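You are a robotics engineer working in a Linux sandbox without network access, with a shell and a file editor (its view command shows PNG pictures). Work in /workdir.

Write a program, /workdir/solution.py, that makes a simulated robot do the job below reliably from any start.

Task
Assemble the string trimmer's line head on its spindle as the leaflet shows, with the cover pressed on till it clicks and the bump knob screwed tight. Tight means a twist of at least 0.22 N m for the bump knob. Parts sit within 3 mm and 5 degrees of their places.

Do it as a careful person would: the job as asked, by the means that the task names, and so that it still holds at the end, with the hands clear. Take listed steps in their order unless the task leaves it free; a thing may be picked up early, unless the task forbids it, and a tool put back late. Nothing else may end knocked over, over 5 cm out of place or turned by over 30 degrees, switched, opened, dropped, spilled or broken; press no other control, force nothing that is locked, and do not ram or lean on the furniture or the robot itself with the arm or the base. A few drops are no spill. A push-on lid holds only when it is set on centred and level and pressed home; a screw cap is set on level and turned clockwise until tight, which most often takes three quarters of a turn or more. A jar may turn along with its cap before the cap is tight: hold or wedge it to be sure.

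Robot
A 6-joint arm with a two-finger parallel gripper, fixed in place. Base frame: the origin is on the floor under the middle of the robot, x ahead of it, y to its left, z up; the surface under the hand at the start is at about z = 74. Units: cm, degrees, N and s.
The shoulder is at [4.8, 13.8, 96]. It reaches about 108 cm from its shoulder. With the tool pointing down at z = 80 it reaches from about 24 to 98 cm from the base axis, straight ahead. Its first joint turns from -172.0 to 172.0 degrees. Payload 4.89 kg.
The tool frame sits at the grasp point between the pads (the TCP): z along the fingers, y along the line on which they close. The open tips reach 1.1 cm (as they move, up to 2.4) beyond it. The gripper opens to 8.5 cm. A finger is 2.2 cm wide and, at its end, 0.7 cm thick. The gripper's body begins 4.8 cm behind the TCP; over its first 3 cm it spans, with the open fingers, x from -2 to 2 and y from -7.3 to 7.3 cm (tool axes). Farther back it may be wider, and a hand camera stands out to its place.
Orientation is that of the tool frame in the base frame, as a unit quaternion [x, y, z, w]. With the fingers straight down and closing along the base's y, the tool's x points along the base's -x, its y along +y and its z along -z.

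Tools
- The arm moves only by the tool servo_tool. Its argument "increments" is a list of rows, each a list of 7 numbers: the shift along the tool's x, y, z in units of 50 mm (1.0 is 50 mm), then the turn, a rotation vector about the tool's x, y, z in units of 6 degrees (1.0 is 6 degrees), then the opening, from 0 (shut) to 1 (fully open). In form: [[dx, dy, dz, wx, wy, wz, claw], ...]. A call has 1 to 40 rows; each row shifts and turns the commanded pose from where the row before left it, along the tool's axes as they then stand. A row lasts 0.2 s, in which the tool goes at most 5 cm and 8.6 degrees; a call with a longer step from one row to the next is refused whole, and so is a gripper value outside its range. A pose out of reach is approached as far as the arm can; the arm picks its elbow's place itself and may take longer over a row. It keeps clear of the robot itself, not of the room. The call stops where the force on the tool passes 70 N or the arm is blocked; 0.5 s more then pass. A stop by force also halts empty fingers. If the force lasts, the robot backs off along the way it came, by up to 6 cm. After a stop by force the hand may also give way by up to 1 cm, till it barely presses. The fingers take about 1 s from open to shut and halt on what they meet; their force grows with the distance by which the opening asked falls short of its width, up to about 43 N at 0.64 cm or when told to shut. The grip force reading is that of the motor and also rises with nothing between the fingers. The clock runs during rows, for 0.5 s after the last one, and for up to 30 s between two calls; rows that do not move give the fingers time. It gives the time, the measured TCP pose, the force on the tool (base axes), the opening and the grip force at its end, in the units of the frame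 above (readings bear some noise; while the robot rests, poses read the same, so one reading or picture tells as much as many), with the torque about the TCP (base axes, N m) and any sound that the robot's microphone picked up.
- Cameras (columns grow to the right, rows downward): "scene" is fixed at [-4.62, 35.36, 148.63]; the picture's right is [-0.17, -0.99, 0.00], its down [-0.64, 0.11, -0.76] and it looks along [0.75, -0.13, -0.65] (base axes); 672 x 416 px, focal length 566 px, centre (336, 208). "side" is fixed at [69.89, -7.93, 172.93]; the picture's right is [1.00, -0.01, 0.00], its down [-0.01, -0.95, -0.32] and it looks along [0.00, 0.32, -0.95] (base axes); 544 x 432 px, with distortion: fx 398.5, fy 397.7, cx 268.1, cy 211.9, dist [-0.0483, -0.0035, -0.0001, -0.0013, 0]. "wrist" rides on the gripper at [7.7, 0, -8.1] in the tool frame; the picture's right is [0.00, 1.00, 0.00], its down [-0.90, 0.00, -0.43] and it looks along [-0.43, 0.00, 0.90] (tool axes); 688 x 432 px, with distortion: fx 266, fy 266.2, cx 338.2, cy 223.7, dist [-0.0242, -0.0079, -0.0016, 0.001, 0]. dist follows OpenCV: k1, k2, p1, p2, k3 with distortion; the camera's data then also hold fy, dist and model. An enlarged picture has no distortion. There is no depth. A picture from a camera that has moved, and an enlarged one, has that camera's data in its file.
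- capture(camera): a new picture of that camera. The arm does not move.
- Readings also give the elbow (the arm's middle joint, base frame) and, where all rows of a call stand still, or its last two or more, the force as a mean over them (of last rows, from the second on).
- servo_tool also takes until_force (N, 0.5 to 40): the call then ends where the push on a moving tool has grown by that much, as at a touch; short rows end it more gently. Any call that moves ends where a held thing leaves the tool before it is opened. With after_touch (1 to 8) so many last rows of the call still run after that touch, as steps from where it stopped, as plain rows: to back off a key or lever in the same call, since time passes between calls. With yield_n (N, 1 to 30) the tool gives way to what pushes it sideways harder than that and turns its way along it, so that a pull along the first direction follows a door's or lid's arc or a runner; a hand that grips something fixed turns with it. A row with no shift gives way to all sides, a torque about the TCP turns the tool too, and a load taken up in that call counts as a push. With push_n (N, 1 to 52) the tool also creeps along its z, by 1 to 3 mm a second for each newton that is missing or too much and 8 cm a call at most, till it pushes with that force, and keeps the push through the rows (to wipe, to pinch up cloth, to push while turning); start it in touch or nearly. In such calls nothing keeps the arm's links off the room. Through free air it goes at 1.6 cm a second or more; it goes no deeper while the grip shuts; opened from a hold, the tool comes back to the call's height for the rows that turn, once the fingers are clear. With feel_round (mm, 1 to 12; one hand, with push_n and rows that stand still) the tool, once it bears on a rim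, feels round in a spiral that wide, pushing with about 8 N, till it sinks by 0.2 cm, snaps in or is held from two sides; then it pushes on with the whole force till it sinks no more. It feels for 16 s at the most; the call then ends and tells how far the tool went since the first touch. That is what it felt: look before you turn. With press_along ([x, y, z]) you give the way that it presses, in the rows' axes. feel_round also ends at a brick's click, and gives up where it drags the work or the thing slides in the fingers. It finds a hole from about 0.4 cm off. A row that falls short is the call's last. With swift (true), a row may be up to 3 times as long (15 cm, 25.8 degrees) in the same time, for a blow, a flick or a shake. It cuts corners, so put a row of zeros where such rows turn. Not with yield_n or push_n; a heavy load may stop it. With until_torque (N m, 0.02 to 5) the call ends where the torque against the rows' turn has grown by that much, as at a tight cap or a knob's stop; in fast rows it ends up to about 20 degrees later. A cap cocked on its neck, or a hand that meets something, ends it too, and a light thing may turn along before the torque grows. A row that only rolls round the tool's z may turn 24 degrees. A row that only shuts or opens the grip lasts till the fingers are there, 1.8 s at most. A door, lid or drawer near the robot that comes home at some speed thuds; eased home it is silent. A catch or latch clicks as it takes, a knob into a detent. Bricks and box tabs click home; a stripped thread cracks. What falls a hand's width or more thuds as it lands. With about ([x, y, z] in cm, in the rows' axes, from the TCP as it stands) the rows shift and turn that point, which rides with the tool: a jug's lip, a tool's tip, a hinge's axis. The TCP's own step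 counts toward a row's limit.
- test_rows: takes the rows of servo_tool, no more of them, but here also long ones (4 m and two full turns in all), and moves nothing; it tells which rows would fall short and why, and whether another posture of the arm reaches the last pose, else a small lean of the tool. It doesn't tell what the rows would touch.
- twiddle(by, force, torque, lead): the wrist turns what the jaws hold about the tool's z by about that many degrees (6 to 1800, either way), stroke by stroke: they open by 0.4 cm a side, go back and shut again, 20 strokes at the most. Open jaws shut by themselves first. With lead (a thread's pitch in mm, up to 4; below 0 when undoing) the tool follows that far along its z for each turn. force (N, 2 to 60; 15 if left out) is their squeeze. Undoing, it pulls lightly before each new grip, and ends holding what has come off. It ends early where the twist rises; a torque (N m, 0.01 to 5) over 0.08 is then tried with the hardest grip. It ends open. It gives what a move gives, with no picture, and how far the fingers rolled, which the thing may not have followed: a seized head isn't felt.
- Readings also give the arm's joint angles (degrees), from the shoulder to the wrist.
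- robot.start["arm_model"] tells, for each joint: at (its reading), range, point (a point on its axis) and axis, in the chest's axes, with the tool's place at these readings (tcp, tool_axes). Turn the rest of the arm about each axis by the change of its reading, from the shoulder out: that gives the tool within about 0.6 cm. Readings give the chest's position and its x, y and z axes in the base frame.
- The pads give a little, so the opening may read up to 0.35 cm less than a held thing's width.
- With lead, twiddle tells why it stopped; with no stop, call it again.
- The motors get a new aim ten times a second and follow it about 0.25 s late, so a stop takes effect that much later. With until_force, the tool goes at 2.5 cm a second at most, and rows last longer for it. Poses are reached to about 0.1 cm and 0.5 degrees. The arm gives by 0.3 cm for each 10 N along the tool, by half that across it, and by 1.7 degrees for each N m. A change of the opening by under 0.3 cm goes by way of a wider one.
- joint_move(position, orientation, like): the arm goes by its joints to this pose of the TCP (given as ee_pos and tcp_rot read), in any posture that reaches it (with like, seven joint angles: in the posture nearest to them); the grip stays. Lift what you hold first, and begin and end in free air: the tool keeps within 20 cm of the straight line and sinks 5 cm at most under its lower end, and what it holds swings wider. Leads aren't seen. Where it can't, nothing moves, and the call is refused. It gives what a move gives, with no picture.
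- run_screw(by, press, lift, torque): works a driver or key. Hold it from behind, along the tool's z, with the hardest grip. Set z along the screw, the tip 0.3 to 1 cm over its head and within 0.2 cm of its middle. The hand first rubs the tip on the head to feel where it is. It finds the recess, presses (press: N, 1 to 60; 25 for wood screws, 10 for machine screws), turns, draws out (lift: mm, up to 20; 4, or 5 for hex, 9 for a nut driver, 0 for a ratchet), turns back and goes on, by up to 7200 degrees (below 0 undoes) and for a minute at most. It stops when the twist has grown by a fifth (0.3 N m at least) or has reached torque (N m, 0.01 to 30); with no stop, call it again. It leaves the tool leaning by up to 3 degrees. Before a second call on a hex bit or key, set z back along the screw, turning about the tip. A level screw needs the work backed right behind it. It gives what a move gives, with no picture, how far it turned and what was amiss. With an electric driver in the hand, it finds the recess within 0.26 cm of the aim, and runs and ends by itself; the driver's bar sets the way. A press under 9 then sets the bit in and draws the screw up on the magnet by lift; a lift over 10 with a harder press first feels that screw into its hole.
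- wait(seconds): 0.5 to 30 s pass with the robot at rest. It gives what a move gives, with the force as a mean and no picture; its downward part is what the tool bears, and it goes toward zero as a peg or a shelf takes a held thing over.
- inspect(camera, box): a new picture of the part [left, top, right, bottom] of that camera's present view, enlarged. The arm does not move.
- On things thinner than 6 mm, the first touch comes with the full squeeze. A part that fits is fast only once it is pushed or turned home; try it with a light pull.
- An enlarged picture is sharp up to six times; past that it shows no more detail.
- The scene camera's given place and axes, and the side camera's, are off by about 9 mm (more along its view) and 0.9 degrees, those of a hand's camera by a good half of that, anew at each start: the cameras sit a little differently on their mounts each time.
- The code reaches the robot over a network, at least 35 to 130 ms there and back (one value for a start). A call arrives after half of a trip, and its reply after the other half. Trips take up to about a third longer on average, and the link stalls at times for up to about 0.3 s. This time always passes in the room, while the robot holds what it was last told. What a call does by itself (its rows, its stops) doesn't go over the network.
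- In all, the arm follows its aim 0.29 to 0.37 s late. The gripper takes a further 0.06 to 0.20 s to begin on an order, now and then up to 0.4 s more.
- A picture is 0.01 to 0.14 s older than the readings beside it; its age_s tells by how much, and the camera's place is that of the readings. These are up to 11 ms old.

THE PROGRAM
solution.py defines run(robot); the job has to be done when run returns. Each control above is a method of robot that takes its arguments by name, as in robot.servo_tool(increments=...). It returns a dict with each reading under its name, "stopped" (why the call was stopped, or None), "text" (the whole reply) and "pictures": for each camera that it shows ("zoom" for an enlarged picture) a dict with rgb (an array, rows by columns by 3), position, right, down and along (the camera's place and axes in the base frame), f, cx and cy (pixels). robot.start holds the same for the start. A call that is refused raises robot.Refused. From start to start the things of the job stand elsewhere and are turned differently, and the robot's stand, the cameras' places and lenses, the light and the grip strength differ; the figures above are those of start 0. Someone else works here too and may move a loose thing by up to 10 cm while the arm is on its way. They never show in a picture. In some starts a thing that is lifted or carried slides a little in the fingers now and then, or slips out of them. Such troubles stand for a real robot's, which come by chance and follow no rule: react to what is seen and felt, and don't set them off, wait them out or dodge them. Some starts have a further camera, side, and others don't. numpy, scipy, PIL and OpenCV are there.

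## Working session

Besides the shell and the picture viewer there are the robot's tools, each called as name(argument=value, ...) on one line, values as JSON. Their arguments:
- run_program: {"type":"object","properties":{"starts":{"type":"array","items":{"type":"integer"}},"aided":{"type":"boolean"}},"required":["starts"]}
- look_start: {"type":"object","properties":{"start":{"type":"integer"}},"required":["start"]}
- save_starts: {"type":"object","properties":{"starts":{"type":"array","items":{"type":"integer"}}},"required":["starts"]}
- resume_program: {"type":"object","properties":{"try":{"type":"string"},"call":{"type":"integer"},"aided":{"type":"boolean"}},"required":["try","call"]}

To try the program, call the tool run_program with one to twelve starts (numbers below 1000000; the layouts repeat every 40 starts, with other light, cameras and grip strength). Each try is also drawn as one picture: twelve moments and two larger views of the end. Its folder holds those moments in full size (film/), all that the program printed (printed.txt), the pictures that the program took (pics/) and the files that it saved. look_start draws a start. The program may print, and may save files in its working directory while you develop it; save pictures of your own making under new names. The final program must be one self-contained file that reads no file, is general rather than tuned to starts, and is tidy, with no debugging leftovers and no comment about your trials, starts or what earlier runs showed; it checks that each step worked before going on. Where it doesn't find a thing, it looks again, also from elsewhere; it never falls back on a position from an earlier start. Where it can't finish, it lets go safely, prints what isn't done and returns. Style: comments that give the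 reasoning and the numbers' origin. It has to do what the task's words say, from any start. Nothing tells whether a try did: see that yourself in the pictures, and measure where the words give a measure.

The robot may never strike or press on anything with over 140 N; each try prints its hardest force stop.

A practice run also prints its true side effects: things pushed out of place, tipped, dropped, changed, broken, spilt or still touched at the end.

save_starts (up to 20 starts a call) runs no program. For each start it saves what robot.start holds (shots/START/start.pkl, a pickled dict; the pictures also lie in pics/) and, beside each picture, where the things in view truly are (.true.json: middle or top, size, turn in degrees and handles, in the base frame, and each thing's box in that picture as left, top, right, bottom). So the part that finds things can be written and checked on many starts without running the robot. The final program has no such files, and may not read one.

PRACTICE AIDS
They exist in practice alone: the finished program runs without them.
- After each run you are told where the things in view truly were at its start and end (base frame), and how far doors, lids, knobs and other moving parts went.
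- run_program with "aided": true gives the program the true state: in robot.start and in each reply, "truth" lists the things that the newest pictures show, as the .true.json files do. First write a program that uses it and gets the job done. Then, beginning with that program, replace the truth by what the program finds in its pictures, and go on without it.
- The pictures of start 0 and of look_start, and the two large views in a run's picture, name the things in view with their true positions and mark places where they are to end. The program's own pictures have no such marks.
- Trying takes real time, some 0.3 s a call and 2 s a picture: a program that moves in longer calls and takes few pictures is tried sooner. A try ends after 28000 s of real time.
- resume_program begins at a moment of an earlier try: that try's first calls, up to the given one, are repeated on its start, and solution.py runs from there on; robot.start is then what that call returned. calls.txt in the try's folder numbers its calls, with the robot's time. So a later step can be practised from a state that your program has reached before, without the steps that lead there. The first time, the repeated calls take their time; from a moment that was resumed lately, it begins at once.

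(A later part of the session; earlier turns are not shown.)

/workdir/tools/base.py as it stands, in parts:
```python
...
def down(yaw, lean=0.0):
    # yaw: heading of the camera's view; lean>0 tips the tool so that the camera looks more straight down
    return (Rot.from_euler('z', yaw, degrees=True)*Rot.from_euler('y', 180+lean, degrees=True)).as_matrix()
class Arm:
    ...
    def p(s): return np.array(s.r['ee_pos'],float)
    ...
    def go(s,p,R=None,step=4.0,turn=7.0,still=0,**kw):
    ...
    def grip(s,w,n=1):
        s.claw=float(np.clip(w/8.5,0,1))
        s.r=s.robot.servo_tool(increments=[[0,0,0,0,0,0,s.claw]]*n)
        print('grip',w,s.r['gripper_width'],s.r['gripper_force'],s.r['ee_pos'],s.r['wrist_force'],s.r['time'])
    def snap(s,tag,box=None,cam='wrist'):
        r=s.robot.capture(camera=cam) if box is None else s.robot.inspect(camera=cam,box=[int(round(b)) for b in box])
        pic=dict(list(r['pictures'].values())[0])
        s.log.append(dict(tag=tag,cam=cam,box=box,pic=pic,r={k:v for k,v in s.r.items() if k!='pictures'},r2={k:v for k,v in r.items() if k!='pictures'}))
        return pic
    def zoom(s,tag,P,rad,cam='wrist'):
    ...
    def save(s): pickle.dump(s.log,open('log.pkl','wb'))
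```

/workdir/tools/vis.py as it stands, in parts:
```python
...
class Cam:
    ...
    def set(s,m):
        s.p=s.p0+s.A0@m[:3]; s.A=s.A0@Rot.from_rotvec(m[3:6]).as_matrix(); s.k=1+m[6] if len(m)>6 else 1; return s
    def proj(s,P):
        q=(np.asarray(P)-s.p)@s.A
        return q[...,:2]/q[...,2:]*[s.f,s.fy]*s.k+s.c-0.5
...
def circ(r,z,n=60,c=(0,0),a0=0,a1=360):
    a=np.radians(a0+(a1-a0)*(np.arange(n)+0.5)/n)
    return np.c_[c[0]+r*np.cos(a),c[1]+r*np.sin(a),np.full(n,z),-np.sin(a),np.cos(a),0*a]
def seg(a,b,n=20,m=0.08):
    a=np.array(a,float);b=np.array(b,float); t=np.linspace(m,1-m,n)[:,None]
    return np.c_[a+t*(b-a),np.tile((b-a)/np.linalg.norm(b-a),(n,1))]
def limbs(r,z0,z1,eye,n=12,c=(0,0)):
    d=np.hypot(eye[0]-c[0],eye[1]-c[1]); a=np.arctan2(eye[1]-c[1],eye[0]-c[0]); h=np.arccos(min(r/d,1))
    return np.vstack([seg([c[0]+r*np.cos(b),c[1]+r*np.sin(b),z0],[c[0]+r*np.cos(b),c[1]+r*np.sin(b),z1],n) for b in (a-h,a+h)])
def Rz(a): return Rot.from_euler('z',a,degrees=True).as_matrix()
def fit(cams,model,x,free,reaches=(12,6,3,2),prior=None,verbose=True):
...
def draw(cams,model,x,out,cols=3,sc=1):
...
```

View /workdir/tmp/a.png

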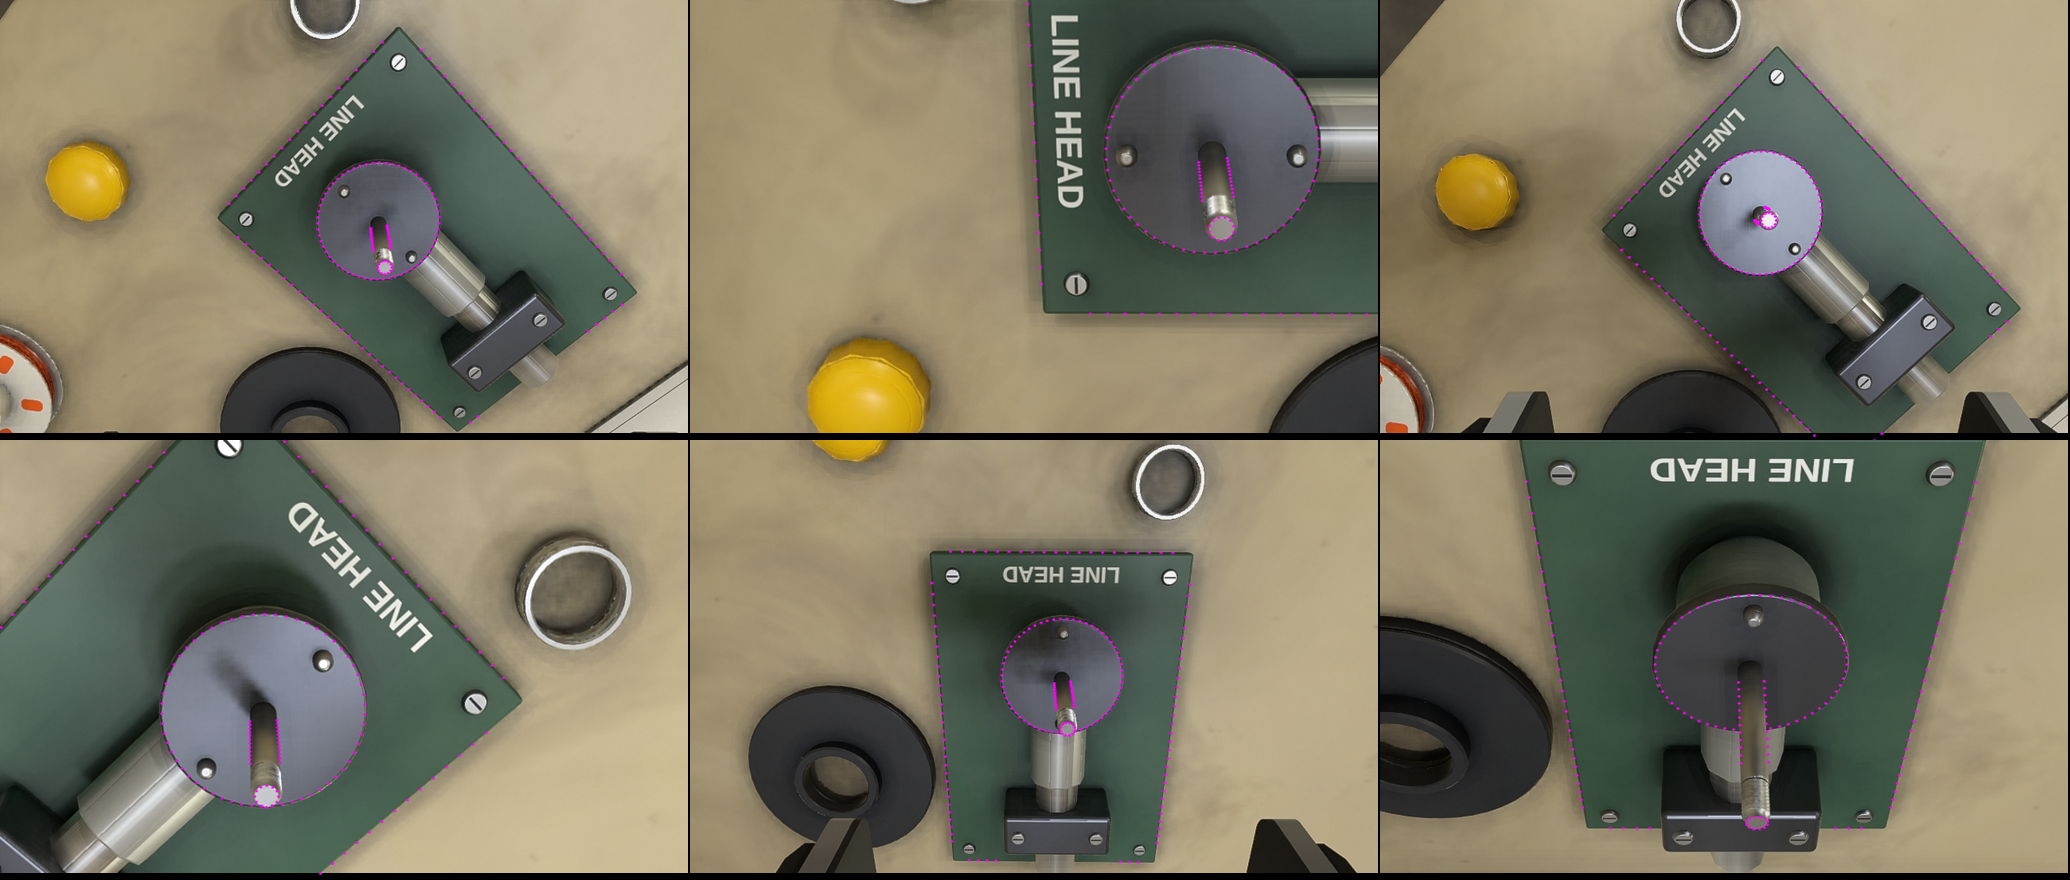

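```bash
cd /workdir && cat tools/base.py > solution.py; cat >> solution.py <<'EOF'
def run(robot):
    a=Arm(robot)
    a.go([68.56,27.47,98],down(20),still=2)
    a.go([68.56,27.47,88],down(20),still=2)
    rng=np.random.default_rng(0)
    steps=[[0,0,0]]*2+[[0.03,0,0]]*6+[[-0.03,0,0]]*6+[[0,0.03,0]]*6+[[0,-0.03,0]]*6+[[0,0,-0.5]]*3+[[0,0,0.5]]*3+[list(rng.normal(0,0.15,3)*[1,1,0]) for i in range(10)]
    for d in steps:
        a.r=robot.servo_tool(increments=[[d[0]/5,d[1]/5,d[2]/5,0,0,0,1]]+[[0,0,0,0,0,0,1]]*1)
        a.snap('s',[240,140,440,266]); a.log[-1]['step']=d
    a.save()
EOF
```

```text
(no output)
```

run_program(starts=[0], aided=true)

```text
start 0: the program ran to its end; ended at 51 s after 86 calls; force stops 0; side effects: none; picture: runs/005_start0/film.png
truly, at the start (base frame, cm): line head housing middle [49.9, 53.3, 76.1], turned -137.0 degrees; line eyelet middle [43.3, 29.8, 75.0], turned -74.0 degrees; line eyelet middle [56.4, 48.3, 75.0], turned -54.0 degrees; feed spring middle [58.6, 25.0, 74.7], turned 82.0 degrees; wound line spool middle [80.5, 3.8, 76.0], turned -39.0 degrees; spool cover middle [84.0, 23.7, 75.0], turned -58.0 degrees; bump knob middle [67.5, 11.9, 75.1], turned -142.0 degrees
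truly, at the end (base frame, cm): line head housing middle [49.9, 53.3, 76.1], turned -137.0 degrees; line eyelet middle [43.3, 29.8, 75.0], turned -74.0 degrees; line eyelet middle [56.4, 48.3, 75.0], turned -54.0 degrees; feed spring middle [58.6, 25.0, 74.7], turned 82.0 degrees; wound line spool middle [80.5, 3.8, 76.0], turned -39.0 degrees; spool cover middle [84.0, 23.7, 75.0], turned -58.0 degrees; bump knob middle [67.5, 11.9, 75.1], turned -142.0 degrees; leaflet middle [92.3, 47.5, 87.3], turned -46.0 degrees
go [68.56 27.47 98.  ] err [ 0.09 -0.12  0.12] [-0.07 -0.25  0.04] t 2.5 F [-0.2, 0.2, 0.0] T [-0.01, 0.0, -0.03] w 8.5 None
go [68.56 27.47 88.  ] err [-0.39  0.08 -0.12] [-0.    0.   -0.08] t 4.1 F [-0.5, -0.1, 0.0] T [-0.01, 0.03, 0.01] w 8.5 None
```

```bash
cd /workdir && cat > tools/m_step.py <<'EOF'
import sys; sys.path.insert(0,'/workdir/tools')
from vis import *
np.set_printoptions(precision=3,suppress=True,linewidth=200,sign=' ',floatmode='fixed')
L=pickle.load(open(sys.argv[1]+'/log.pkl','rb'))
m=np.array([-0.5434,0.2079,-0.5896,-0.006,-0.0035,0.0042])
def model(x,i,c):
    o=np.array([x['x'],x['y'],x['z']]); eye=c.p-o
    E=np.vstack([circ(3.02,78.8,150),limbs(0.4,79.3,83,eye,30),circ(0.29,84.8,20)])
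    return E[:,:3]+o,E[:,3:],np.ones(len(E),bool)
x=dict(x=68.56,y=27.47,z=0); cum=np.zeros(3)
for i,e in enumerate(L):
    c=Cam(e['pic'],m); x=fit([c],model,x,list(x),(10,4,2),verbose=False)
    R=Rot.from_quat(L[0]['r']['tcp_rot']).as_matrix()
    tip=np.array([x['x'],x['y'],x['z']+82]); 
    M=np.array([[0,1,0],[-0.90288,0,-0.4299],[-0.4299,0,0.90288]]).T
    rel=-M@(c.A.T@(tip-c.p)); tc=R.T@(c.p0-c.A0@M.T@[7.7,0,-8.06]); ee=R.T@e['r']['ee_pos']
    if i==0: r0,t0,e0,tip0=rel,tc,ee,tip
    cum+=e['step']
    print(i,'cmd',cum,'true',rel-r0,'cam',tc-t0,'ee',ee-e0,'tip',tip-tip0)
EOF
python3 tools/m_step.py runs/005_start0
```

```text
0 cmd [ 0.000  0.000  0.000] true [ 0.000  0.000  0.000] cam [ 0.000  0.000  0.000] ee [ 0.000  0.000  0.000] tip [ 0.000  0.000  0.000]
1 cmd [ 0.000  0.000  0.000] true [-0.000  0.002  0.000] cam [ 0.000  0.000  0.000] ee [ 0.000  0.000  0.000] tip [-0.000 -0.001  0.000]
2 cmd [ 0.030  0.000  0.000] true [ 0.001 -0.000  0.000] cam [ 0.000 -0.000  0.000] ee [ 0.003 -0.009  0.000] tip [ 0.001  0.001 -0.000]
3 cmd [ 0.060  0.000  0.000] true [ 0.001 -0.001 -0.001] cam [ 0.000  0.000  0.000] ee [ 0.003 -0.009  0.000] tip [ 0.000  0.001 -0.002]
4 cmd [ 0.090  0.000  0.000] true [-0.087 -0.049  0.001] cam [-0.078 -0.040  0.003] ee [-0.106 -0.060  0.030] tip [-0.014  0.005 -0.003]
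5 cmd [ 0.120  0.000  0.000] true [-0.088 -0.046  0.006] cam [-0.078 -0.039  0.003] ee [-0.106 -0.060  0.030] tip [-0.013  0.002  0.002]
6 cmd [ 0.150  0.000  0.000] true [ 0.003  0.009  0.001] cam [ 0.007  0.014  0.011] ee [-0.006 -0.013  0.000] tip [-0.007  0.002 -0.010]
7 cmd [ 0.180  0.000  0.000] true [ 0.002  0.004  0.004] cam [ 0.008  0.013  0.012] ee [-0.006 -0.013  0.000] tip [-0.011  0.006 -0.008]
8 cmd [ 0.150  0.000  0.000] true [-0.048  0.099  0.007] cam [-0.051  0.096  0.015] ee [-0.050  0.109  0.000] tip [-0.001 -0.004 -0.009]
9 cmd [ 0.120  0.000  0.000] true [-0.133  0.042  0.001] cam [-0.139  0.044  0.005] ee [-0.131  0.038 -0.010] tip [ 0.001  0.004 -0.004]
10 cmd [ 0.090  0.000  0.000] true [-0.132  0.045 -0.095] cam [-0.130  0.040 -0.099] ee [-0.153  0.040 -0.100] tip [-0.001 -0.006  0.004]
11 cmd [ 0.060  0.000  0.000] true [-0.132  0.046 -0.088] cam [-0.129  0.040 -0.098] ee [-0.153  0.040 -0.090] tip [-0.002 -0.007  0.009]
12 cmd [ 0.030  0.000  0.000] true [-0.216 -0.003  0.008] cam [-0.196 -0.004  0.003] ee [-0.218 -0.015  0.000] tip [-0.020 -0.006  0.004]
13 cmd [ 0.000  0.000  0.000] true [-0.215 -0.002  0.009] cam [-0.196 -0.004  0.003] ee [-0.221 -0.006  0.000] tip [-0.020 -0.007  0.005]
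14 cmd [ 0.000  0.030  0.000] true [-0.267  0.090 -0.095] cam [-0.257  0.097 -0.068] ee [-0.284  0.078 -0.100] tip [-0.013  0.002 -0.029]
15 cmd [ 0.000  0.060  0.000] true [-0.263  0.088 -0.096] cam [-0.257  0.096 -0.068] ee [-0.284  0.078 -0.090] tip [-0.010  0.004 -0.029]
16 cmd [ 0.000  0.090  0.000] true [-0.264  0.087 -0.095] cam [-0.257  0.096 -0.068] ee [-0.284  0.078 -0.090] tip [-0.012  0.005 -0.028]
17 cmd [ 0.000  0.120  0.000] true [-0.264  0.089 -0.094] cam [-0.257  0.097 -0.068] ee [-0.284  0.078 -0.090] tip [-0.010  0.003 -0.027]
18 cmd [ 0.000  0.150  0.000] true [-0.262  0.089  0.011] cam [-0.249  0.111  0.024] ee [-0.281  0.100  0.010] tip [-0.022  0.016 -0.014]
19 cmd [ 0.000  0.180  0.000] true [-0.263  0.090  0.010] cam [-0.250  0.112  0.023] ee [-0.281  0.100  0.010] tip [-0.022  0.016 -0.014]
20 cmd [ 0.000  0.150  0.000] true [-0.263  0.090  0.011] cam [-0.250  0.112  0.023] ee [-0.281  0.100  0.010] tip [-0.023  0.016 -0.013]
21 cmd [ 0.000  0.120  0.000] true [-0.263  0.090  0.008] cam [-0.250  0.112  0.023] ee [-0.281  0.100  0.010] tip [-0.022  0.016 -0.016]
22 cmd [ 0.000  0.090  0.000] true [-0.263  0.089  0.008] cam [-0.250  0.112  0.023] ee [-0.281  0.100  0.010] tip [-0.022  0.017 -0.016]
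23 cmd [ 0.000  0.060  0.000] true [-0.266  0.089 -0.098] cam [-0.257  0.076 -0.066] ee [-0.268  0.094 -0.110] tip [-0.007 -0.015 -0.033]
24 cmd [ 0.000  0.030  0.000] true [-0.264  0.089 -0.097] cam [-0.257  0.076 -0.066] ee [-0.268  0.094 -0.100] tip [-0.005 -0.016 -0.033]
25 cmd [ 0.000  0.000  0.000] true [-0.212  0.004  0.007] cam [-0.209 -0.001  0.033] ee [-0.215  0.007  0.000] tip [-0.004 -0.005 -0.028]
26 cmd [ 0.000  0.000 -0.500] true [-0.307 -0.048 -0.498] cam [-0.297 -0.023 -0.488] ee [-0.308 -0.059 -0.510] tip [-0.016  0.021 -0.013]
27 cmd [ 0.000  0.000 -1.000] true [-0.295 -0.045 -1.018] cam [-0.278 -0.018 -1.007] ee [-0.302 -0.046 -1.020] tip [-0.022  0.019 -0.013]
28 cmd [ 0.000  0.000 -1.500] true [-0.304 -0.046 -1.515] cam [-0.313 -0.016 -1.490] ee [-0.312 -0.049 -1.520] tip [ 0.007  0.031 -0.027]
29 cmd [ 0.000  0.000 -1.000] true [-0.297 -0.043 -0.998] cam [-0.305 -0.025 -0.996] ee [-0.306 -0.036 -0.990] tip [ 0.005  0.018 -0.004]
30 cmd [ 0.000  0.000 -0.500] true [-0.385 -0.095 -0.510] cam [-0.374 -0.082 -0.490] ee [-0.396 -0.112 -0.510] tip [-0.011  0.008 -0.022]
31 cmd [ 0.000  0.000  0.000] true [-0.382 -0.088  0.004] cam [-0.372 -0.082  0.032] ee [-0.412 -0.096  0.010] tip [-0.013  0.003 -0.030]
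32 cmd [ 0.019 -0.020  0.000] true [-0.298 -0.035 -0.096] cam [-0.299 -0.015 -0.086] ee [-0.296 -0.065 -0.080] tip [-0.008  0.019 -0.011]
33 cmd [ 0.035 -0.100  0.000] true [-0.302 -0.040 -0.088] cam [-0.296 -0.025 -0.086] ee [-0.296 -0.065 -0.080] tip [-0.013  0.011 -0.003]
34 cmd [ 0.230  0.042  0.000] true [-0.028  0.113 -0.051] cam [-0.040  0.113 -0.050] ee [-0.028  0.107 -0.060] tip [ 0.011  0.004 -0.002]
35 cmd [ 0.040 -0.052  0.000] true [-0.199  0.008  0.046] cam [-0.211  0.032  0.052] ee [-0.212 -0.002  0.050] tip [ 0.001  0.028 -0.007]
36 cmd [-0.308 -0.084  0.000] true [-0.549 -0.086 -0.023] cam [-0.550 -0.063 -0.008] ee [-0.579 -0.104 -0.020] tip [-0.007  0.024 -0.018]
37 cmd [-0.418 -0.166  0.000] true [-0.712 -0.180 -0.028] cam [-0.710 -0.174  0.013] ee [-0.742 -0.184 -0.020] tip [-0.005  0.008 -0.045]
38 cmd [-0.356 -0.010  0.000] true [-0.580  0.019 -0.032] cam [-0.566  0.039 -0.009] ee [-0.589  0.010 -0.050] tip [-0.021  0.016 -0.026]
39 cmd [-0.151 -0.109  0.000] true [-0.327 -0.195 -0.009] cam [-0.330 -0.195 -0.006] ee [-0.330 -0.205  0.000] tip [ 0.000  0.001 -0.005]
40 cmd [-0.016 -0.095  0.000] true [-0.241 -0.139 -0.010] cam [-0.256 -0.135 -0.008] ee [-0.259 -0.136 -0.020] tip [ 0.012  0.009 -0.004]
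41 cmd [-0.154 -0.164  0.000] true [-0.419 -0.243 -0.019] cam [-0.420 -0.250  0.010] ee [-0.439 -0.255 -0.020] tip [ 0.004 -0.005 -0.032]
```

```bash
cd /workdir && cat > tools/m_fix3.py <<'EOF'
import sys; sys.path.insert(0,'/workdir/tools')
from vis import *
np.set_printoptions(precision=3,suppress=True,linewidth=160)
L=pickle.load(open('/workdir/runs/003_start0/log.pkl','rb'))
F=[e for e in L if e['tag'] in('fix','disc')]
F+=pickle.load(open('/workdir/runs/005_start0/log.pkl','rb'))[::10]
cams=[Cam(e['pic']) for e in F]
def hidden(P,eye,cyl=(),box=()):
    t=np.linspace(0.15,14,140); d=eye-P; d/=np.linalg.norm(d,axis=1,keepdims=True)
    Q=P[:,None]+t[None,:,None]*d[:,None]; h=np.zeros(len(P),bool)
    for r,z0,z1 in cyl: h|=((np.hypot(Q[...,0],Q[...,1])<r)&(Q[...,2]>z0)&(Q[...,2]<z1)).any(1)
    for lo,hi in box: h|=((Q>lo)&(Q<hi)).all(2).any(1)
    return h
cache={}
def model(x,i,c):
    m=np.array([x[f'm{k}'] for k in range(7)])
    c.set(m)
    R=Rz(x['yaw']); o=np.array([x['x'],x['y'],0]); eye=(c.p-o)@R
    a,b,w,z,zb=x['a'],x['b'],x['w'],x['zp'],x['zb']
    z1,z2,z3,z4=[zb if t else z for t in (eye[0]<a,eye[0]>b,eye[1]>w,eye[1]<-w)]
    az=np.degrees(np.arctan2(eye[1],eye[0])); h=np.degrees(np.arccos(min(1,3/np.hypot(*eye[:2]))))
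    E=[seg([a,-w,z1],[a,w,z1]),seg([b,-w,z2],[b,w,z2]),seg([a,w,z3],[b,w,z3],30),seg([a,-w,z4],[b,-w,z4],30),circ(x['rd'],x['zd'],40,a0=az+h,a1=az+360-h),limbs(x['rs'],x['zd']+0.3,83,eye),circ(x['rt'],x['zt'],12)]
    E+=[circ(x['rsc'],x['zsc'],8,(u,v),az+90,az+270) for u in (x['sa'],x['sb']) for v in (x['sw'],-x['sw'])]
    E=np.vstack(E)
    if i not in cache: cache[i]=~hidden(E[:,:3],eye,[(2.9,74,78.5),(0.33,78,84.5)],[([2.9,-1.8,75],[16.5,1.8,78]),([9.5,-3.5,74],[13,3.5,79])])
    return E[:,:3]@R.T+o,E[:,3:]@R.T,cache[i]
x=dict(x=68.55,y=27.46,yaw=44.7,a=-5.5,b=15,w=7,zp=74.6,zb=74,rd=3,zd=78.8,rs=0.4,rt=0.28,zt=84.8,m0=-.54,m1=.219,m2=-.6,m3=-.0062,m4=-0.003,m5=.003,m6=0,rsc=.38,zsc=74.8,sa=-4.35,sb=13.9,sw=5.85)
free=[k for k in x if k!='m6']
x=fit(cams,model,x,free,(8,4,3))
print({k:round(float(v),4) for k,v in x.items()})
x2=fit(cams,model,x,list(x),(3,))
print({k:round(float(v),4) for k,v in x2.items()})
EOF
python3 tools/m_fix3.py
```

```text
8 median 0.297 n 3770
4 median 0.274 n 3755
3 median 0.26 n 3750
{'x': 68.5576, 'y': 27.4588, 'yaw': 44.7594, 'a': -5.49, 'b': 14.9509, 'w': 6.9736, 'zp': 74.5788, 'zb': 73.9716, 'rd': 2.9956, 'zd': 78.8915, 'rs': 0.3979, 'rt': 0.2952, 'zt': 84.7382, 'm0': -0.5778, 'm1': 0.1421, 'm2': -0.2711, 'm3': -0.0065, 'm4': -0.0021, 'm5': 0.003, 'm6': 0.0, 'rsc': 0.3463, 'zsc': 74.8687, 'sa': -4.3012, 'sb': 13.7469, 'sw': 5.7871}
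3 median 0.251 n 3750
{'x': 68.5587, 'y': 27.4628, 'yaw': 44.7244, 'a': -5.5128, 'b': 15.0157, 'w': 7.003, 'zp': 74.5818, 'zb': 73.9675, 'rd': 3.0064, 'zd': 78.9017, 'rs': 0.3992, 'rt': 0.2964, 'zt': 84.7603, 'm0': -0.5685, 'm1': 0.1354, 'm2': -0.2517, 'm3': -0.0073, 'm4': -0.0025, 'm5': 0.0035, 'm6': -0.005, 'rsc': 0.3483, 'zsc': 74.8647, 'sa': -4.3201, 'sb': 13.813, 'sw': 5.8119}
```

```bash
cd /workdir && cat > tools/m_parts.py <<'EOF'
import sys; sys.path.insert(0,'/workdir/tools')
from vis import *
np.set_printoptions(precision=3,suppress=True,linewidth=160)
L=pickle.load(open('/workdir/runs/004_start0/log.pkl','rb'))
m=np.array([-0.5685,0.1354,-0.2517,-0.0073,-0.0025,0.0035,-0.005])
Z=73.97
def hidden(P,eye,rings=(),box=()):
    t=np.linspace(0.15,10,200); d=eye-P; d/=np.linalg.norm(d,axis=1,keepdims=True)
    Q=P[:,None]+t[None,:,None]*d[:,None]; h=np.zeros(len(P),bool); rr=np.hypot(Q[...,0],Q[...,1])
    for r0,r1,z0,z1 in rings: h|=((rr>r0)&(rr<r1)&(Q[...,2]>z0)&(Q[...,2]<z1)).any(1)
    for lo,hi in box: h|=((Q>lo)&(Q<hi)).all(2).any(1)
    return h
def mk(fn):
    cache={}
    def model(x,i,c):
        R=Rz(x.get('yaw',0)); o=np.array([x['x'],x['y'],Z]); eye=(c.p-o)@R
        E,rings,box=fn(x,eye); E=np.vstack(E)
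        if i not in cache: cache[i]=~hidden(E[:,:3],eye,rings,box)
        return E[:,:3]@R.T+o,E[:,3:]@R.T,cache[i]
    model.cache=cache
    return model
def arcs(r,z): return np.vstack([circ(r,z,40,a0=16,a1=164),circ(r,z,40,a0=196,a1=344)])
def housing(x,eye):
    E=[arcs(x['ro'],x['h']),arcs(x['ri'],x['h']),circ(x['rb'],0),circ(x['bt'],x['hb'],30),circ(x['br'],x['hc'],30),circ(x['bore'],x['hb']-.1,20),limbs(x['br'],1,3.8,eye)]
    E+=[circ(x['hr'],x['fl'],12,(0,s*x['hd'])) for s in (1,-1)]
    E+=[seg([s*4.65,t*x['sw'],x['h']],[s*4.82,t*x['sw'],x['h']],3) for s in (1,-1) for t in (1,-1)]
    E+=[seg([s*np.sqrt(x['ro']**2-x['sw']**2),t*x['sw'],1.5],[s*np.sqrt(x['ro']**2-x['sw']**2),t*x['sw'],x['h']],6) for s in (1,-1) for t in (1,-1)]
    E+=[circ(r,x['sz'],6,a0=a-7,a1=a+7) for a in (0,180) for r in (x['ro'],x['ri'])]
    return E,[(x['ri'],x['ro'],0,x['sz']),(0,x['br'],0,x['hc'])],[]
def eyelet(x,eye):
    a,b,c,d,h=x['a'],x['b'],x['c'],x['d'],x['h']; E=[]
    for s in (1,-1):
        E+=[seg([s*a,-b,h],[s*a,b,h]),seg([s*a,-b,0],[s*a,b,0]),seg([-c,s*d,h],[c,s*d,h],4),seg([-c,s*d,0],[c,s*d,0],4)]
        for t in (1,-1):
            E+=[seg([t*c,s*b,h],[t*c,s*d,h],4),seg([t*c,s*b,h],[t*a,s*b,h],3),seg([t*c,s*d,0],[t*c,s*d,h],8),seg([t*a,s*b,0],[t*a,s*b,h],8)]
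    return E,[],[([-a,-b,0],[a,b,h]),([-c,-d,0],[c,d,h])]
def spring(x,eye): return [circ(x['ro'],x['h']),circ(x['ri'],x['h']),circ(x['rb'],0.05)],[(x['ri'],x['ro'],0,x['h'])],[]
def knob(x,eye): return [circ(x['ro'],x['h']),circ(x['ro'],0)],[(0,x['ro'],0,x['h']),(0,1.7,0,2.)],[]
def spool(x,eye): return [circ(x['ro'],x['h']),circ(x['ro'],0),circ(x['ht'],x['H']),circ(x['hr'],x['Hc']),circ(x['bore'],x['H']),limbs(x['hr'],x['h'],x['Hc'],eye)],[(1.4,x['ro'],x['h']-.2,x['h']),(1.4,x['ro'],0,0.2),(1.4,x['hr'],0,x['Hc'])],[]
def cover(x,eye): return [circ(x['ro'],x['h']),circ(x['rb'],0),circ(x['hr'],x['H']),circ(x['bore'],x['H']),limbs(x['hr'],x['h'],x['H'],eye)],[(2.1,x['ro'],0,x['h']),(2.1,x['hr'],0,x['H'])],[]
S=dict(housing=(housing,dict(x=49.9,y=53.3,yaw=-137,ro=5.4,ri=4.6,h=3.1,rb=5.2,bt=1.0,br=1.15,hb=4.2,hc=4.0,bore=.45,hr=.36,fl=.4,hd=2.4,sw=.85,sz=1.1)),
 eyelet=(eyelet,dict(x=43.3,y=29.8,yaw=-74,a=.4,b=.8,c=.15,d=1.1,h=2)),
 spring=(spring,dict(x=58.6,y=25,ro=1.72,ri=1.45,h=1.4,rb=1.75)),
 knob=(knob,dict(x=67.5,y=11.9,ro=2.05,h=1.6)),
 spool=(spool,dict(x=80.5,y=3.8,ro=4.2,h=2.2,ht=1.7,hr=1.9,H=4,Hc=3.8,bore=1.27)),
 cover=(cover,dict(x=84,y=23.7,ro=5.8,rb=5.85,h=1.0,hr=2.55,H=2,bore=2.0)))
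allc=[];allm=[]
for k,(fn,x) in S.items():
    cams=[Cam(e['pic'],m) for e in L if e['tag']==k]
    mod=mk(fn)
    x=fit(cams,mod,x,['x','y'],(12,8),verbose=False); mod.cache.clear()
    x=fit(cams,mod,x,list(x),(8,6,4),verbose=False); mod.cache.clear()
    x=fit(cams,mod,x,list(x),(3,))
    print(k,{k:round(float(v),3) for k,v in x.items()})
    allc.append(cams[-1]); allm.append(mod(x,len(cams)-1,cams[-1]))
    if k=='housing':
        ims=[]
        for e in [L[1],L[2],L[4],L[5],L[10],L[11]]:
            c=Cam(e['pic'],m)
            for s in (1,-1):
                g=np.mgrid[4.3:5.7:0.005,-1.5:1.5:0.005]
                P=np.stack([s*g[0],s*g[1],0*g[0]+x['h']],-1)@Rz(x['yaw']).T+[x['x'],x['y'],Z]
                uv=c.proj(P).astype(np.float32)
                if 0<uv[140,300,0]<688 and 0<uv[140,300,1]<430:
                    im=cv2.remap(c.rgb,uv[...,0],uv[...,1],cv2.INTER_CUBIC); im[::20,::4]=255; im[::4,::20]=255; im[140,::2]=[255,0,0]; im[::2,100::200]=[255,0,0]; ims.append(im)
        Image.fromarray(np.vstack([np.hstack(ims[:3]),np.hstack(ims[3:6])])).save('/workdir/tmp/b.png')
draw(allc,lambda x,i,c:allm[i],None,'/workdir/tmp/a.png')
EOF
python3 tools/m_parts.py
```

```text
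3 median 0.402 n 1346
housing {'x': 49.853, 'y': 53.206, 'yaw': -137.661, 'ro': 5.369, 'ri': 4.588, 'h': 3.102, 'rb': 58202968.014, 'bt': 1.036, 'br': 1.188, 'hb': 4.132, 'hc': 3.952, 'bore': 0.457, 'hr': 0.367, 'fl': 0.317, 'hd': 2.386, 'sw': 0.854, 'sz': 1.092}
3 median 0.588 n 459
eyelet {'x': 43.261, 'y': 29.71, 'yaw': -73.775, 'a': 0.392, 'b': 0.785, 'c': 0.158, 'd': 1.087, 'h': 1.938}
3 median 0.255 n 283
spring {'x': 58.584, 'y': 24.879, 'ro': 1.648, 'ri': 1.495, 'h': 1.297, 'rb': 1.715}
3 median 1.134 n 122
knob {'x': 67.473, 'y': 11.807, 'ro': 2.017, 'h': 1.359}
3 median 0.211 n 523
spool {'x': 80.503, 'y': 3.622, 'ro': 4.172, 'h': 2.087, 'ht': 1.879, 'hr': 1.887, 'H': 3.853, 'Hc': 3.792, 'bore': 1.265}
3 median 0.142 n 431
cover {'x': 83.963, 'y': 23.612, 'ro': 5.828, 'rb': 5.841, 'h': 0.73, 'hr': 2.472, 'H': 1.898, 'bore': 2.049}
```

View /workdir/tmp/a.png

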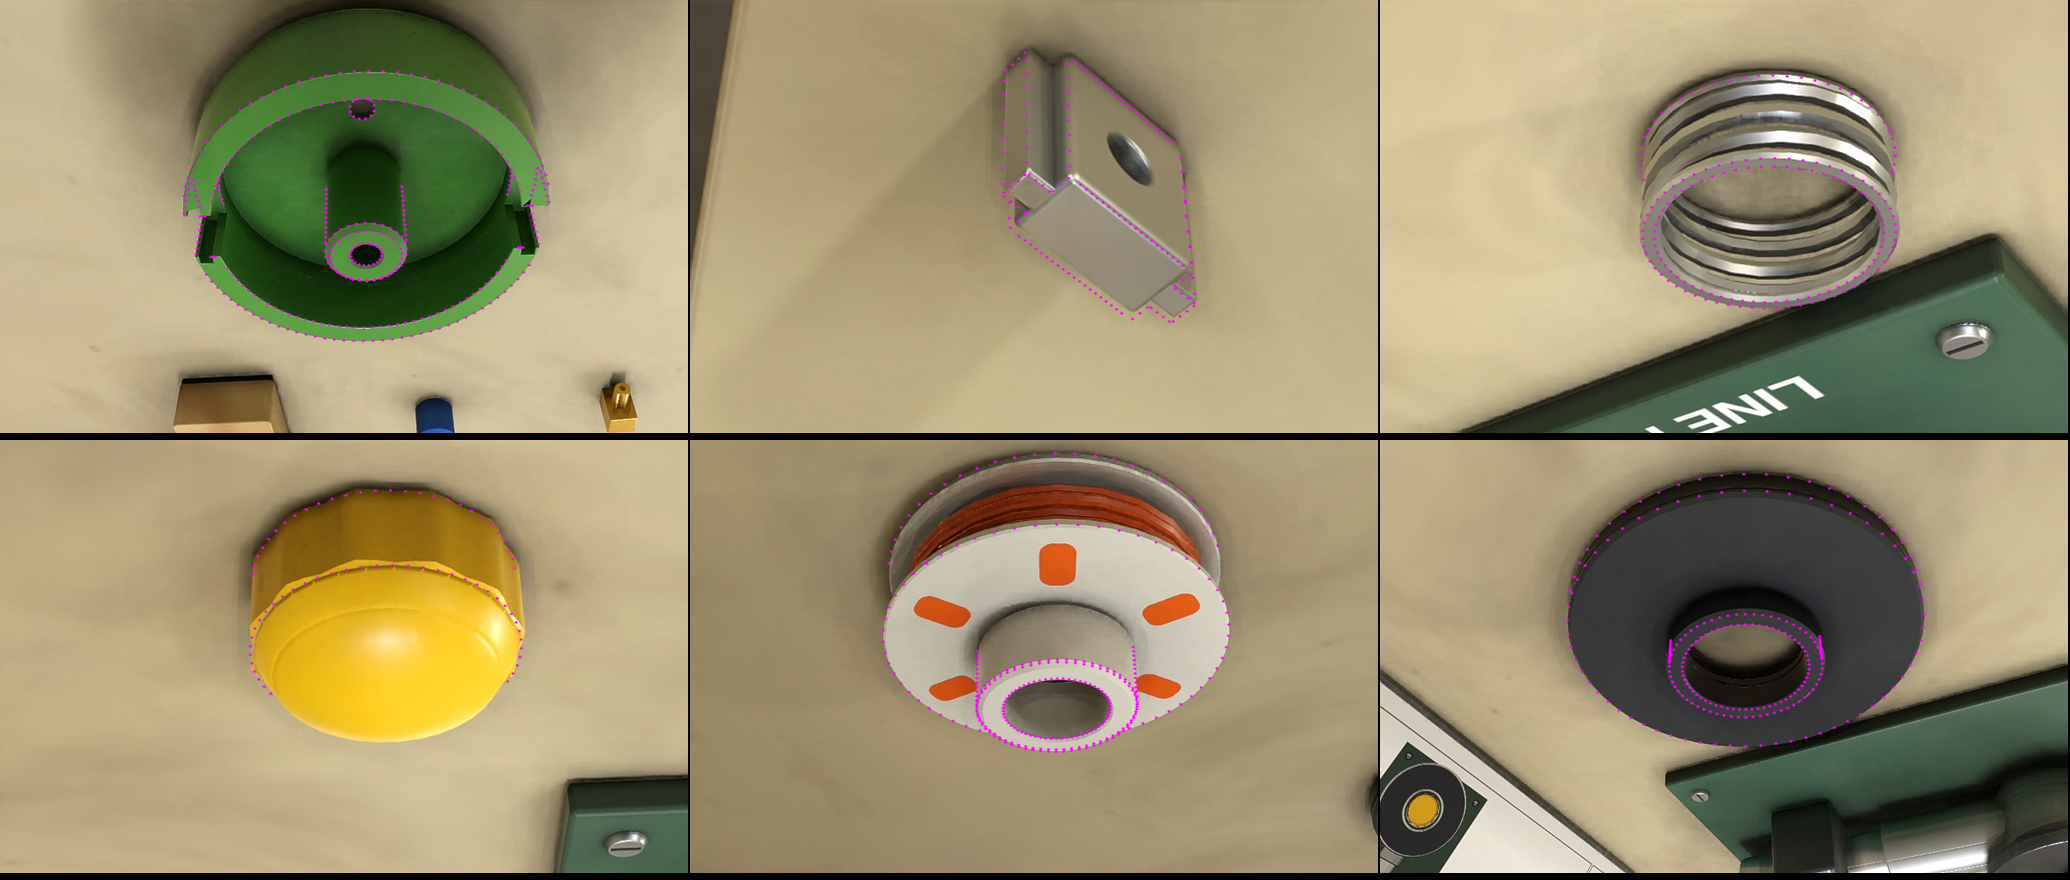

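View /workdir/tmp/b.png

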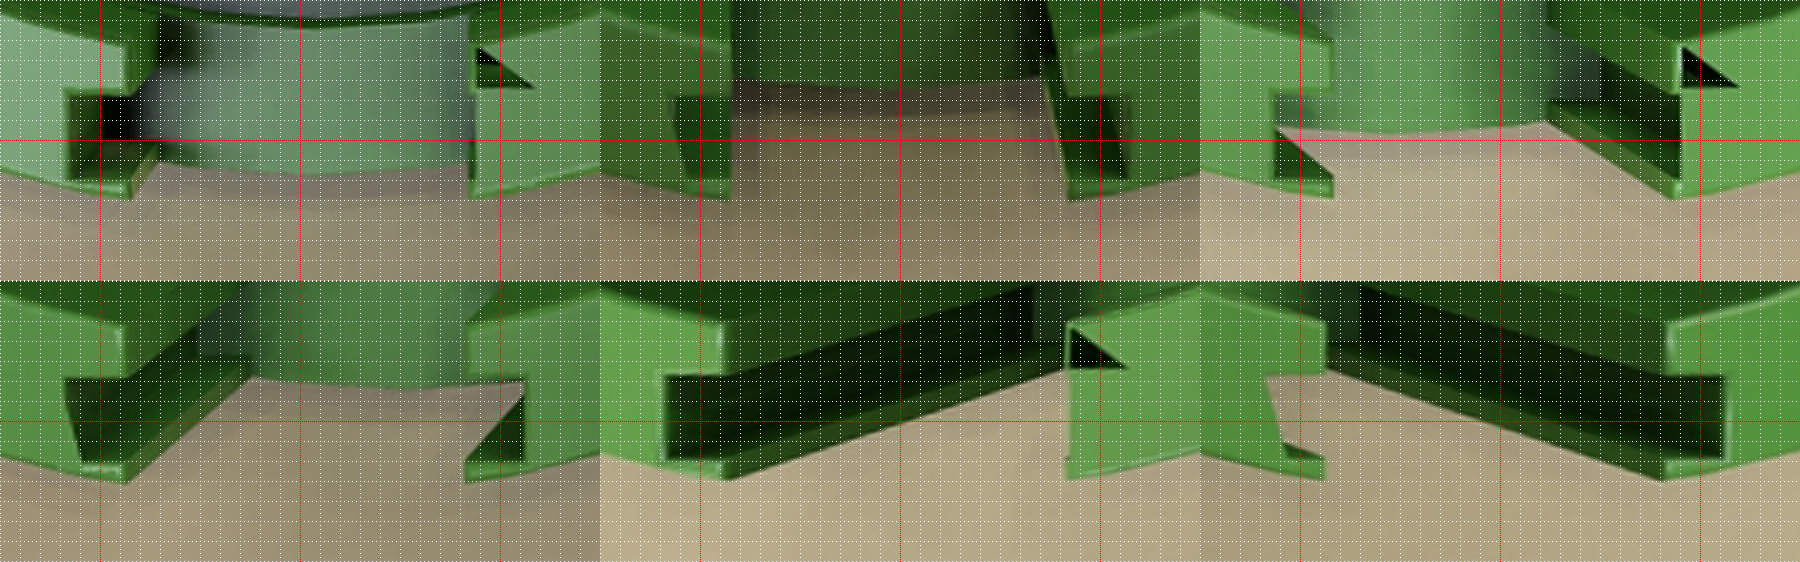

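```bash
cd /workdir && cat >> tools/base.py <<'EOF'
def tip(w): return 1.08+np.sqrt(5.75**2-(w/2-0.55)**2)-4.4
def settle(a,p,R,n=4,tol=0.05):
    for i in range(n):
        a.go(p,R,still=1)
        if np.linalg.norm((a.p-p)[:2])<tol and abs(a.p[2]-p[2])<0.12: break
def truth(a,name):
    for t in a.r.get('truth',[]):
        if name in t['name']: print('   TRUE',t)
def extra(r):
    print('   ',[l for l in r['text'].split('\n') if not l.startswith(('time','ee_pos','tcp_rot','wrist_f','ft_t','gripper_w','joint','elbow','chest'))])
EOF
cat tools/base.py > solution.py; cat >> solution.py <<'EOF'
def run(robot):
    a=Arm(robot)
    S=np.array([68.59,27.54]); FY=44.72
    a.grip(0)
    a.go([52,38,78],down(45)); a.go([52,38,75.5],down(45),step=0.2,until_force=4); extra(a.r)
    a.r=robot.wait(seconds=0.5); print(a.r['text'])
    a.go([52,38,86],down(45))
    H=np.array([49.88,53.29]); hy=-137.66+90
    a.claw=4.5/8.5
    a.go([*H,86],down(hy)); settle(a,np.r_[H,81.5],down(hy)); settle(a,np.r_[H,78.0],down(hy))
    a.grip(0); extra(a.r); a.snap('held'); truth(a,'housing')
    a.go([*H,91]); a.snap('held'); truth(a,'housing')
    a.go([*S,91],down(FY)); settle(a,np.r_[S,89.3],down(FY)); a.snap('held'); truth(a,'housing')
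    a.go([*S,87.8],down(FY),step=0.2,until_force=5); extra(a.r)
    a.go([*S,84],down(FY),step=0.5,until_force=8); extra(a.r)
    a.go([*S,82.2],down(FY),step=0.15,until_force=8); extra(a.r); truth(a,'housing')
    a.r=robot.servo_tool(increments=[[0]*7]*6,push_n=20); print(a.r['text']); truth(a,'housing')
    a.grip(4.5); a.go([*S,92]); a.snap('held'); truth(a,'housing')
    for E,ey,sg in (([43.29,29.79],-73.8+90,1),([56.4,48.3],-54+90,-1)):
        a.claw=2.5/8.5
        a.go([*E,90],down(ey)); settle(a,np.r_[E,79.5],down(ey)); a.snap('held'); settle(a,np.r_[E,74+1.1+tip(.8)],down(ey))
        a.grip(0); extra(a.r); truth(a,'eyelet'); a.zoom('held',a.p-[0,0,2.4],2)
        a.go([*E,90]);
        Q=S+sg*5*np.array([-np.sin(np.radians(FY)),np.cos(np.radians(FY))])
        z=82.15+1.1+tip(.8)
        a.go([*Q,90],down(FY)); settle(a,np.r_[Q,z+0.4],down(FY)); a.zoom('held',a.p-[0,0,2.9],2); truth(a,'eyelet')
        a.go([*Q,z-1.0],down(FY),step=0.1,until_force=4); extra(a.r); truth(a,'eyelet'); a.zoom('held',a.p-[0,0,2.9],2)
        if a.p[2]>z-0.4:
            a.r=robot.servo_tool(increments=[[0]*7]*6,push_n=8,feel_round=3); print(a.r['text']); truth(a,'eyelet')
        a.grip(1.8); truth(a,'eyelet'); a.go([*Q,z+1.5]); a.grip(0); truth(a,'eyelet')
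        a.go([*Q,z-1.6],down(FY),step=0.15,until_force=12); extra(a.r); truth(a,'eyelet')
        a.go([*Q,90]); a.zoom('held',[*Q,82],2.5)
    a.save()
EOF
```

```text
(no output)
```

run_program(starts=[0], aided=true)

```text
start 0: the program ran to its end; ended at 101 s after 74 calls; force stops 0; side effects: none; picture: runs/006_start0/film.png
truly, at the start (base frame, cm): line head housing middle [49.9, 53.3, 76.1], turned -137.0 degrees; line eyelet middle [43.3, 29.8, 75.0], turned -74.0 degrees; line eyelet middle [56.4, 48.3, 75.0], turned -54.0 degrees; feed spring middle [58.6, 25.0, 74.7], turned 82.0 degrees; wound line spool middle [80.5, 3.8, 76.0], turned -39.0 degrees; spool cover middle [84.0, 23.7, 75.0], turned -58.0 degrees; bump knob middle [67.5, 11.9, 75.1], turned -142.0 degrees
truly, at the end (base frame, cm): line head housing middle [68.6, 27.6, 81.1], turned -46.0 degrees; line eyelet middle [65.1, 31.2, 81.2], turned -45.0 degrees; line eyelet middle [72.0, 24.0, 81.2], turned -46.0 degrees; feed spring middle [58.6, 25.0, 74.7], turned 82.0 degrees; wound line spool middle [80.5, 3.8, 76.0], turned -39.0 degrees; spool cover middle [84.0, 23.7, 75.0], turned -58.0 degrees; bump knob middle [67.5, 11.9, 75.1], turned -142.0 degrees; leaflet middle [92.3, 47.5, 87.3], turned -46.0 degrees
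 F [-0.1, 0.0, 0.3] T [0.01, -0.01, -0.03] w 0.82 None
go [72.11 23.99 90.  ] err [ 0.04 -0.17 -0.18] [-0.11 -0.04 -0.16] t 86.4 F [0.7, -0.8, -1.4] T [0.07, 0.05, -0.01] w 0.82 None
go [72.11 23.99 86.08] err [-0.18  0.13  0.04] [-0.11 -0.04 -0.16] t 87.4 F [0.6, -0.6, 0.3] T [0.0, 0.06, -0.04] w 0.82 None
go [72.11 23.99 86.08] err [-0.01  0.03  0.02] [-0.11 -0.04 -0.16] t 88.5 F [0.1, -0.1, 0.8] T [0.04, 0.0, 0.03] w 0.82 None
   TRUE {'name': 'line eyelet', 'centre': [65.0, 31.2, 81.2], 'size': [0.8, 2.2, 2.0], 'yaw': -45.0, 'tilt': 0, 'foot_top_z': [80.2, 82.2]}
   TRUE {'name': 'line eyelet', 'centre': [72.1, 24.0, 83.5], 'size': [0.8, 2.2, 2.0], 'yaw': -45.0, 'tilt': 1, 'foot_top_z': [82.5, 84.5]}
go [72.11 23.99 84.68] err [0.01 0.13 0.08] [0.38 0.28 0.31] t 92.2 F [0.5, -0.2, 0.3] T [-0.01, 0.02, 0.0] w 0.82 None
    ['gripper_force: 42.9']
   TRUE {'name': 'line eyelet', 'centre': [65.0, 31.2, 81.2], 'size': [0.8, 2.2, 2.0], 'yaw': -45.0, 'tilt': 0, 'foot_top_z': [80.2, 82.2]}
   TRUE {'name': 'line eyelet', 'centre': [72.0, 24.1, 82.2], 'size': [0.8, 2.2, 2.0], 'yaw': -45.0, 'tilt': 2, 'foot_top_z': [81.2, 83.2]}
grip 1.8 1.77 0.1 [72.12, 24.12, 84.76] [0.5, 0.8, -0.6] 93.3
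   TRUE {'name': 'line eyelet', 'centre': [65.0, 31.2, 81.2], 'size': [0.8, 2.2, 2.0], 'yaw': -45.0, 'tilt': 0, 'foot_top_z': [80.2, 82.2]}
   TRUE {'name': 'line eyelet', 'centre': [72.0, 24.1, 81.2], 'size': [0.8, 2.2, 2.0], 'yaw': -45.0, 'tilt': 0, 'foot_top_z': [80.2, 82.2]}
go [72.11 23.99 87.18] err [ 0.09  0.   -0.03] [0. 0. 0.] t 94.2 F [0.2, -0.2, -0.5] T [-0.01, 0.0, 0.04] w 1.77 None
grip 0 0.0 34.9 [72.21, 24.0, 87.15] [-0.1, 0.8, 0.0] 95.4
   TRUE {'name': 'line eyelet', 'centre': [65.0, 31.2, 81.2], 'size': [0.8, 2.2, 2.0], 'yaw': -45.0, 'tilt': 0, 'foot_top_z': [80.2, 82.2]}
   TRUE {'name': 'line eyelet', 'centre': [72.0, 24.1, 81.2], 'size': [0.8, 2.2, 2.0], 'yaw': -45.0, 'tilt': 0, 'foot_top_z': [80.2, 82.2]}
go [72.11 23.99 84.08] err [ 0.02 -0.03  0.42] [-0.12 -0.3   0.31] t 100.3 F [0.9, 0.1, 9.2] T [0.02, 0.05, 0.03] w 0.0 None
    ['gripper_force: 33.3']
   TRUE {'name': 'line eyelet', 'centre': [65.0, 31.1, 81.4], 'size': [0.8, 2.2, 2.0], 'yaw': -45.0, 'tilt': 2, 'foot_top_z': [80.4, 82.4]}
   TRUE {'name': 'line eyelet', 'centre': [72.1, 24.0, 81.1], 'size': [0.8, 2.2, 2.0], 'yaw': -45.0, 'tilt': 2, 'foot_top_z': [80.1, 82.1]}
go [72.11 23.99 90.  ] err [-0.14  0.09 -0.37] [-0.04  0.11 -0.  ] t 101.3 F [-0.1, 0.5, 0.9] T [0.0, 0.01, -0.01] w 0.0 None
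```

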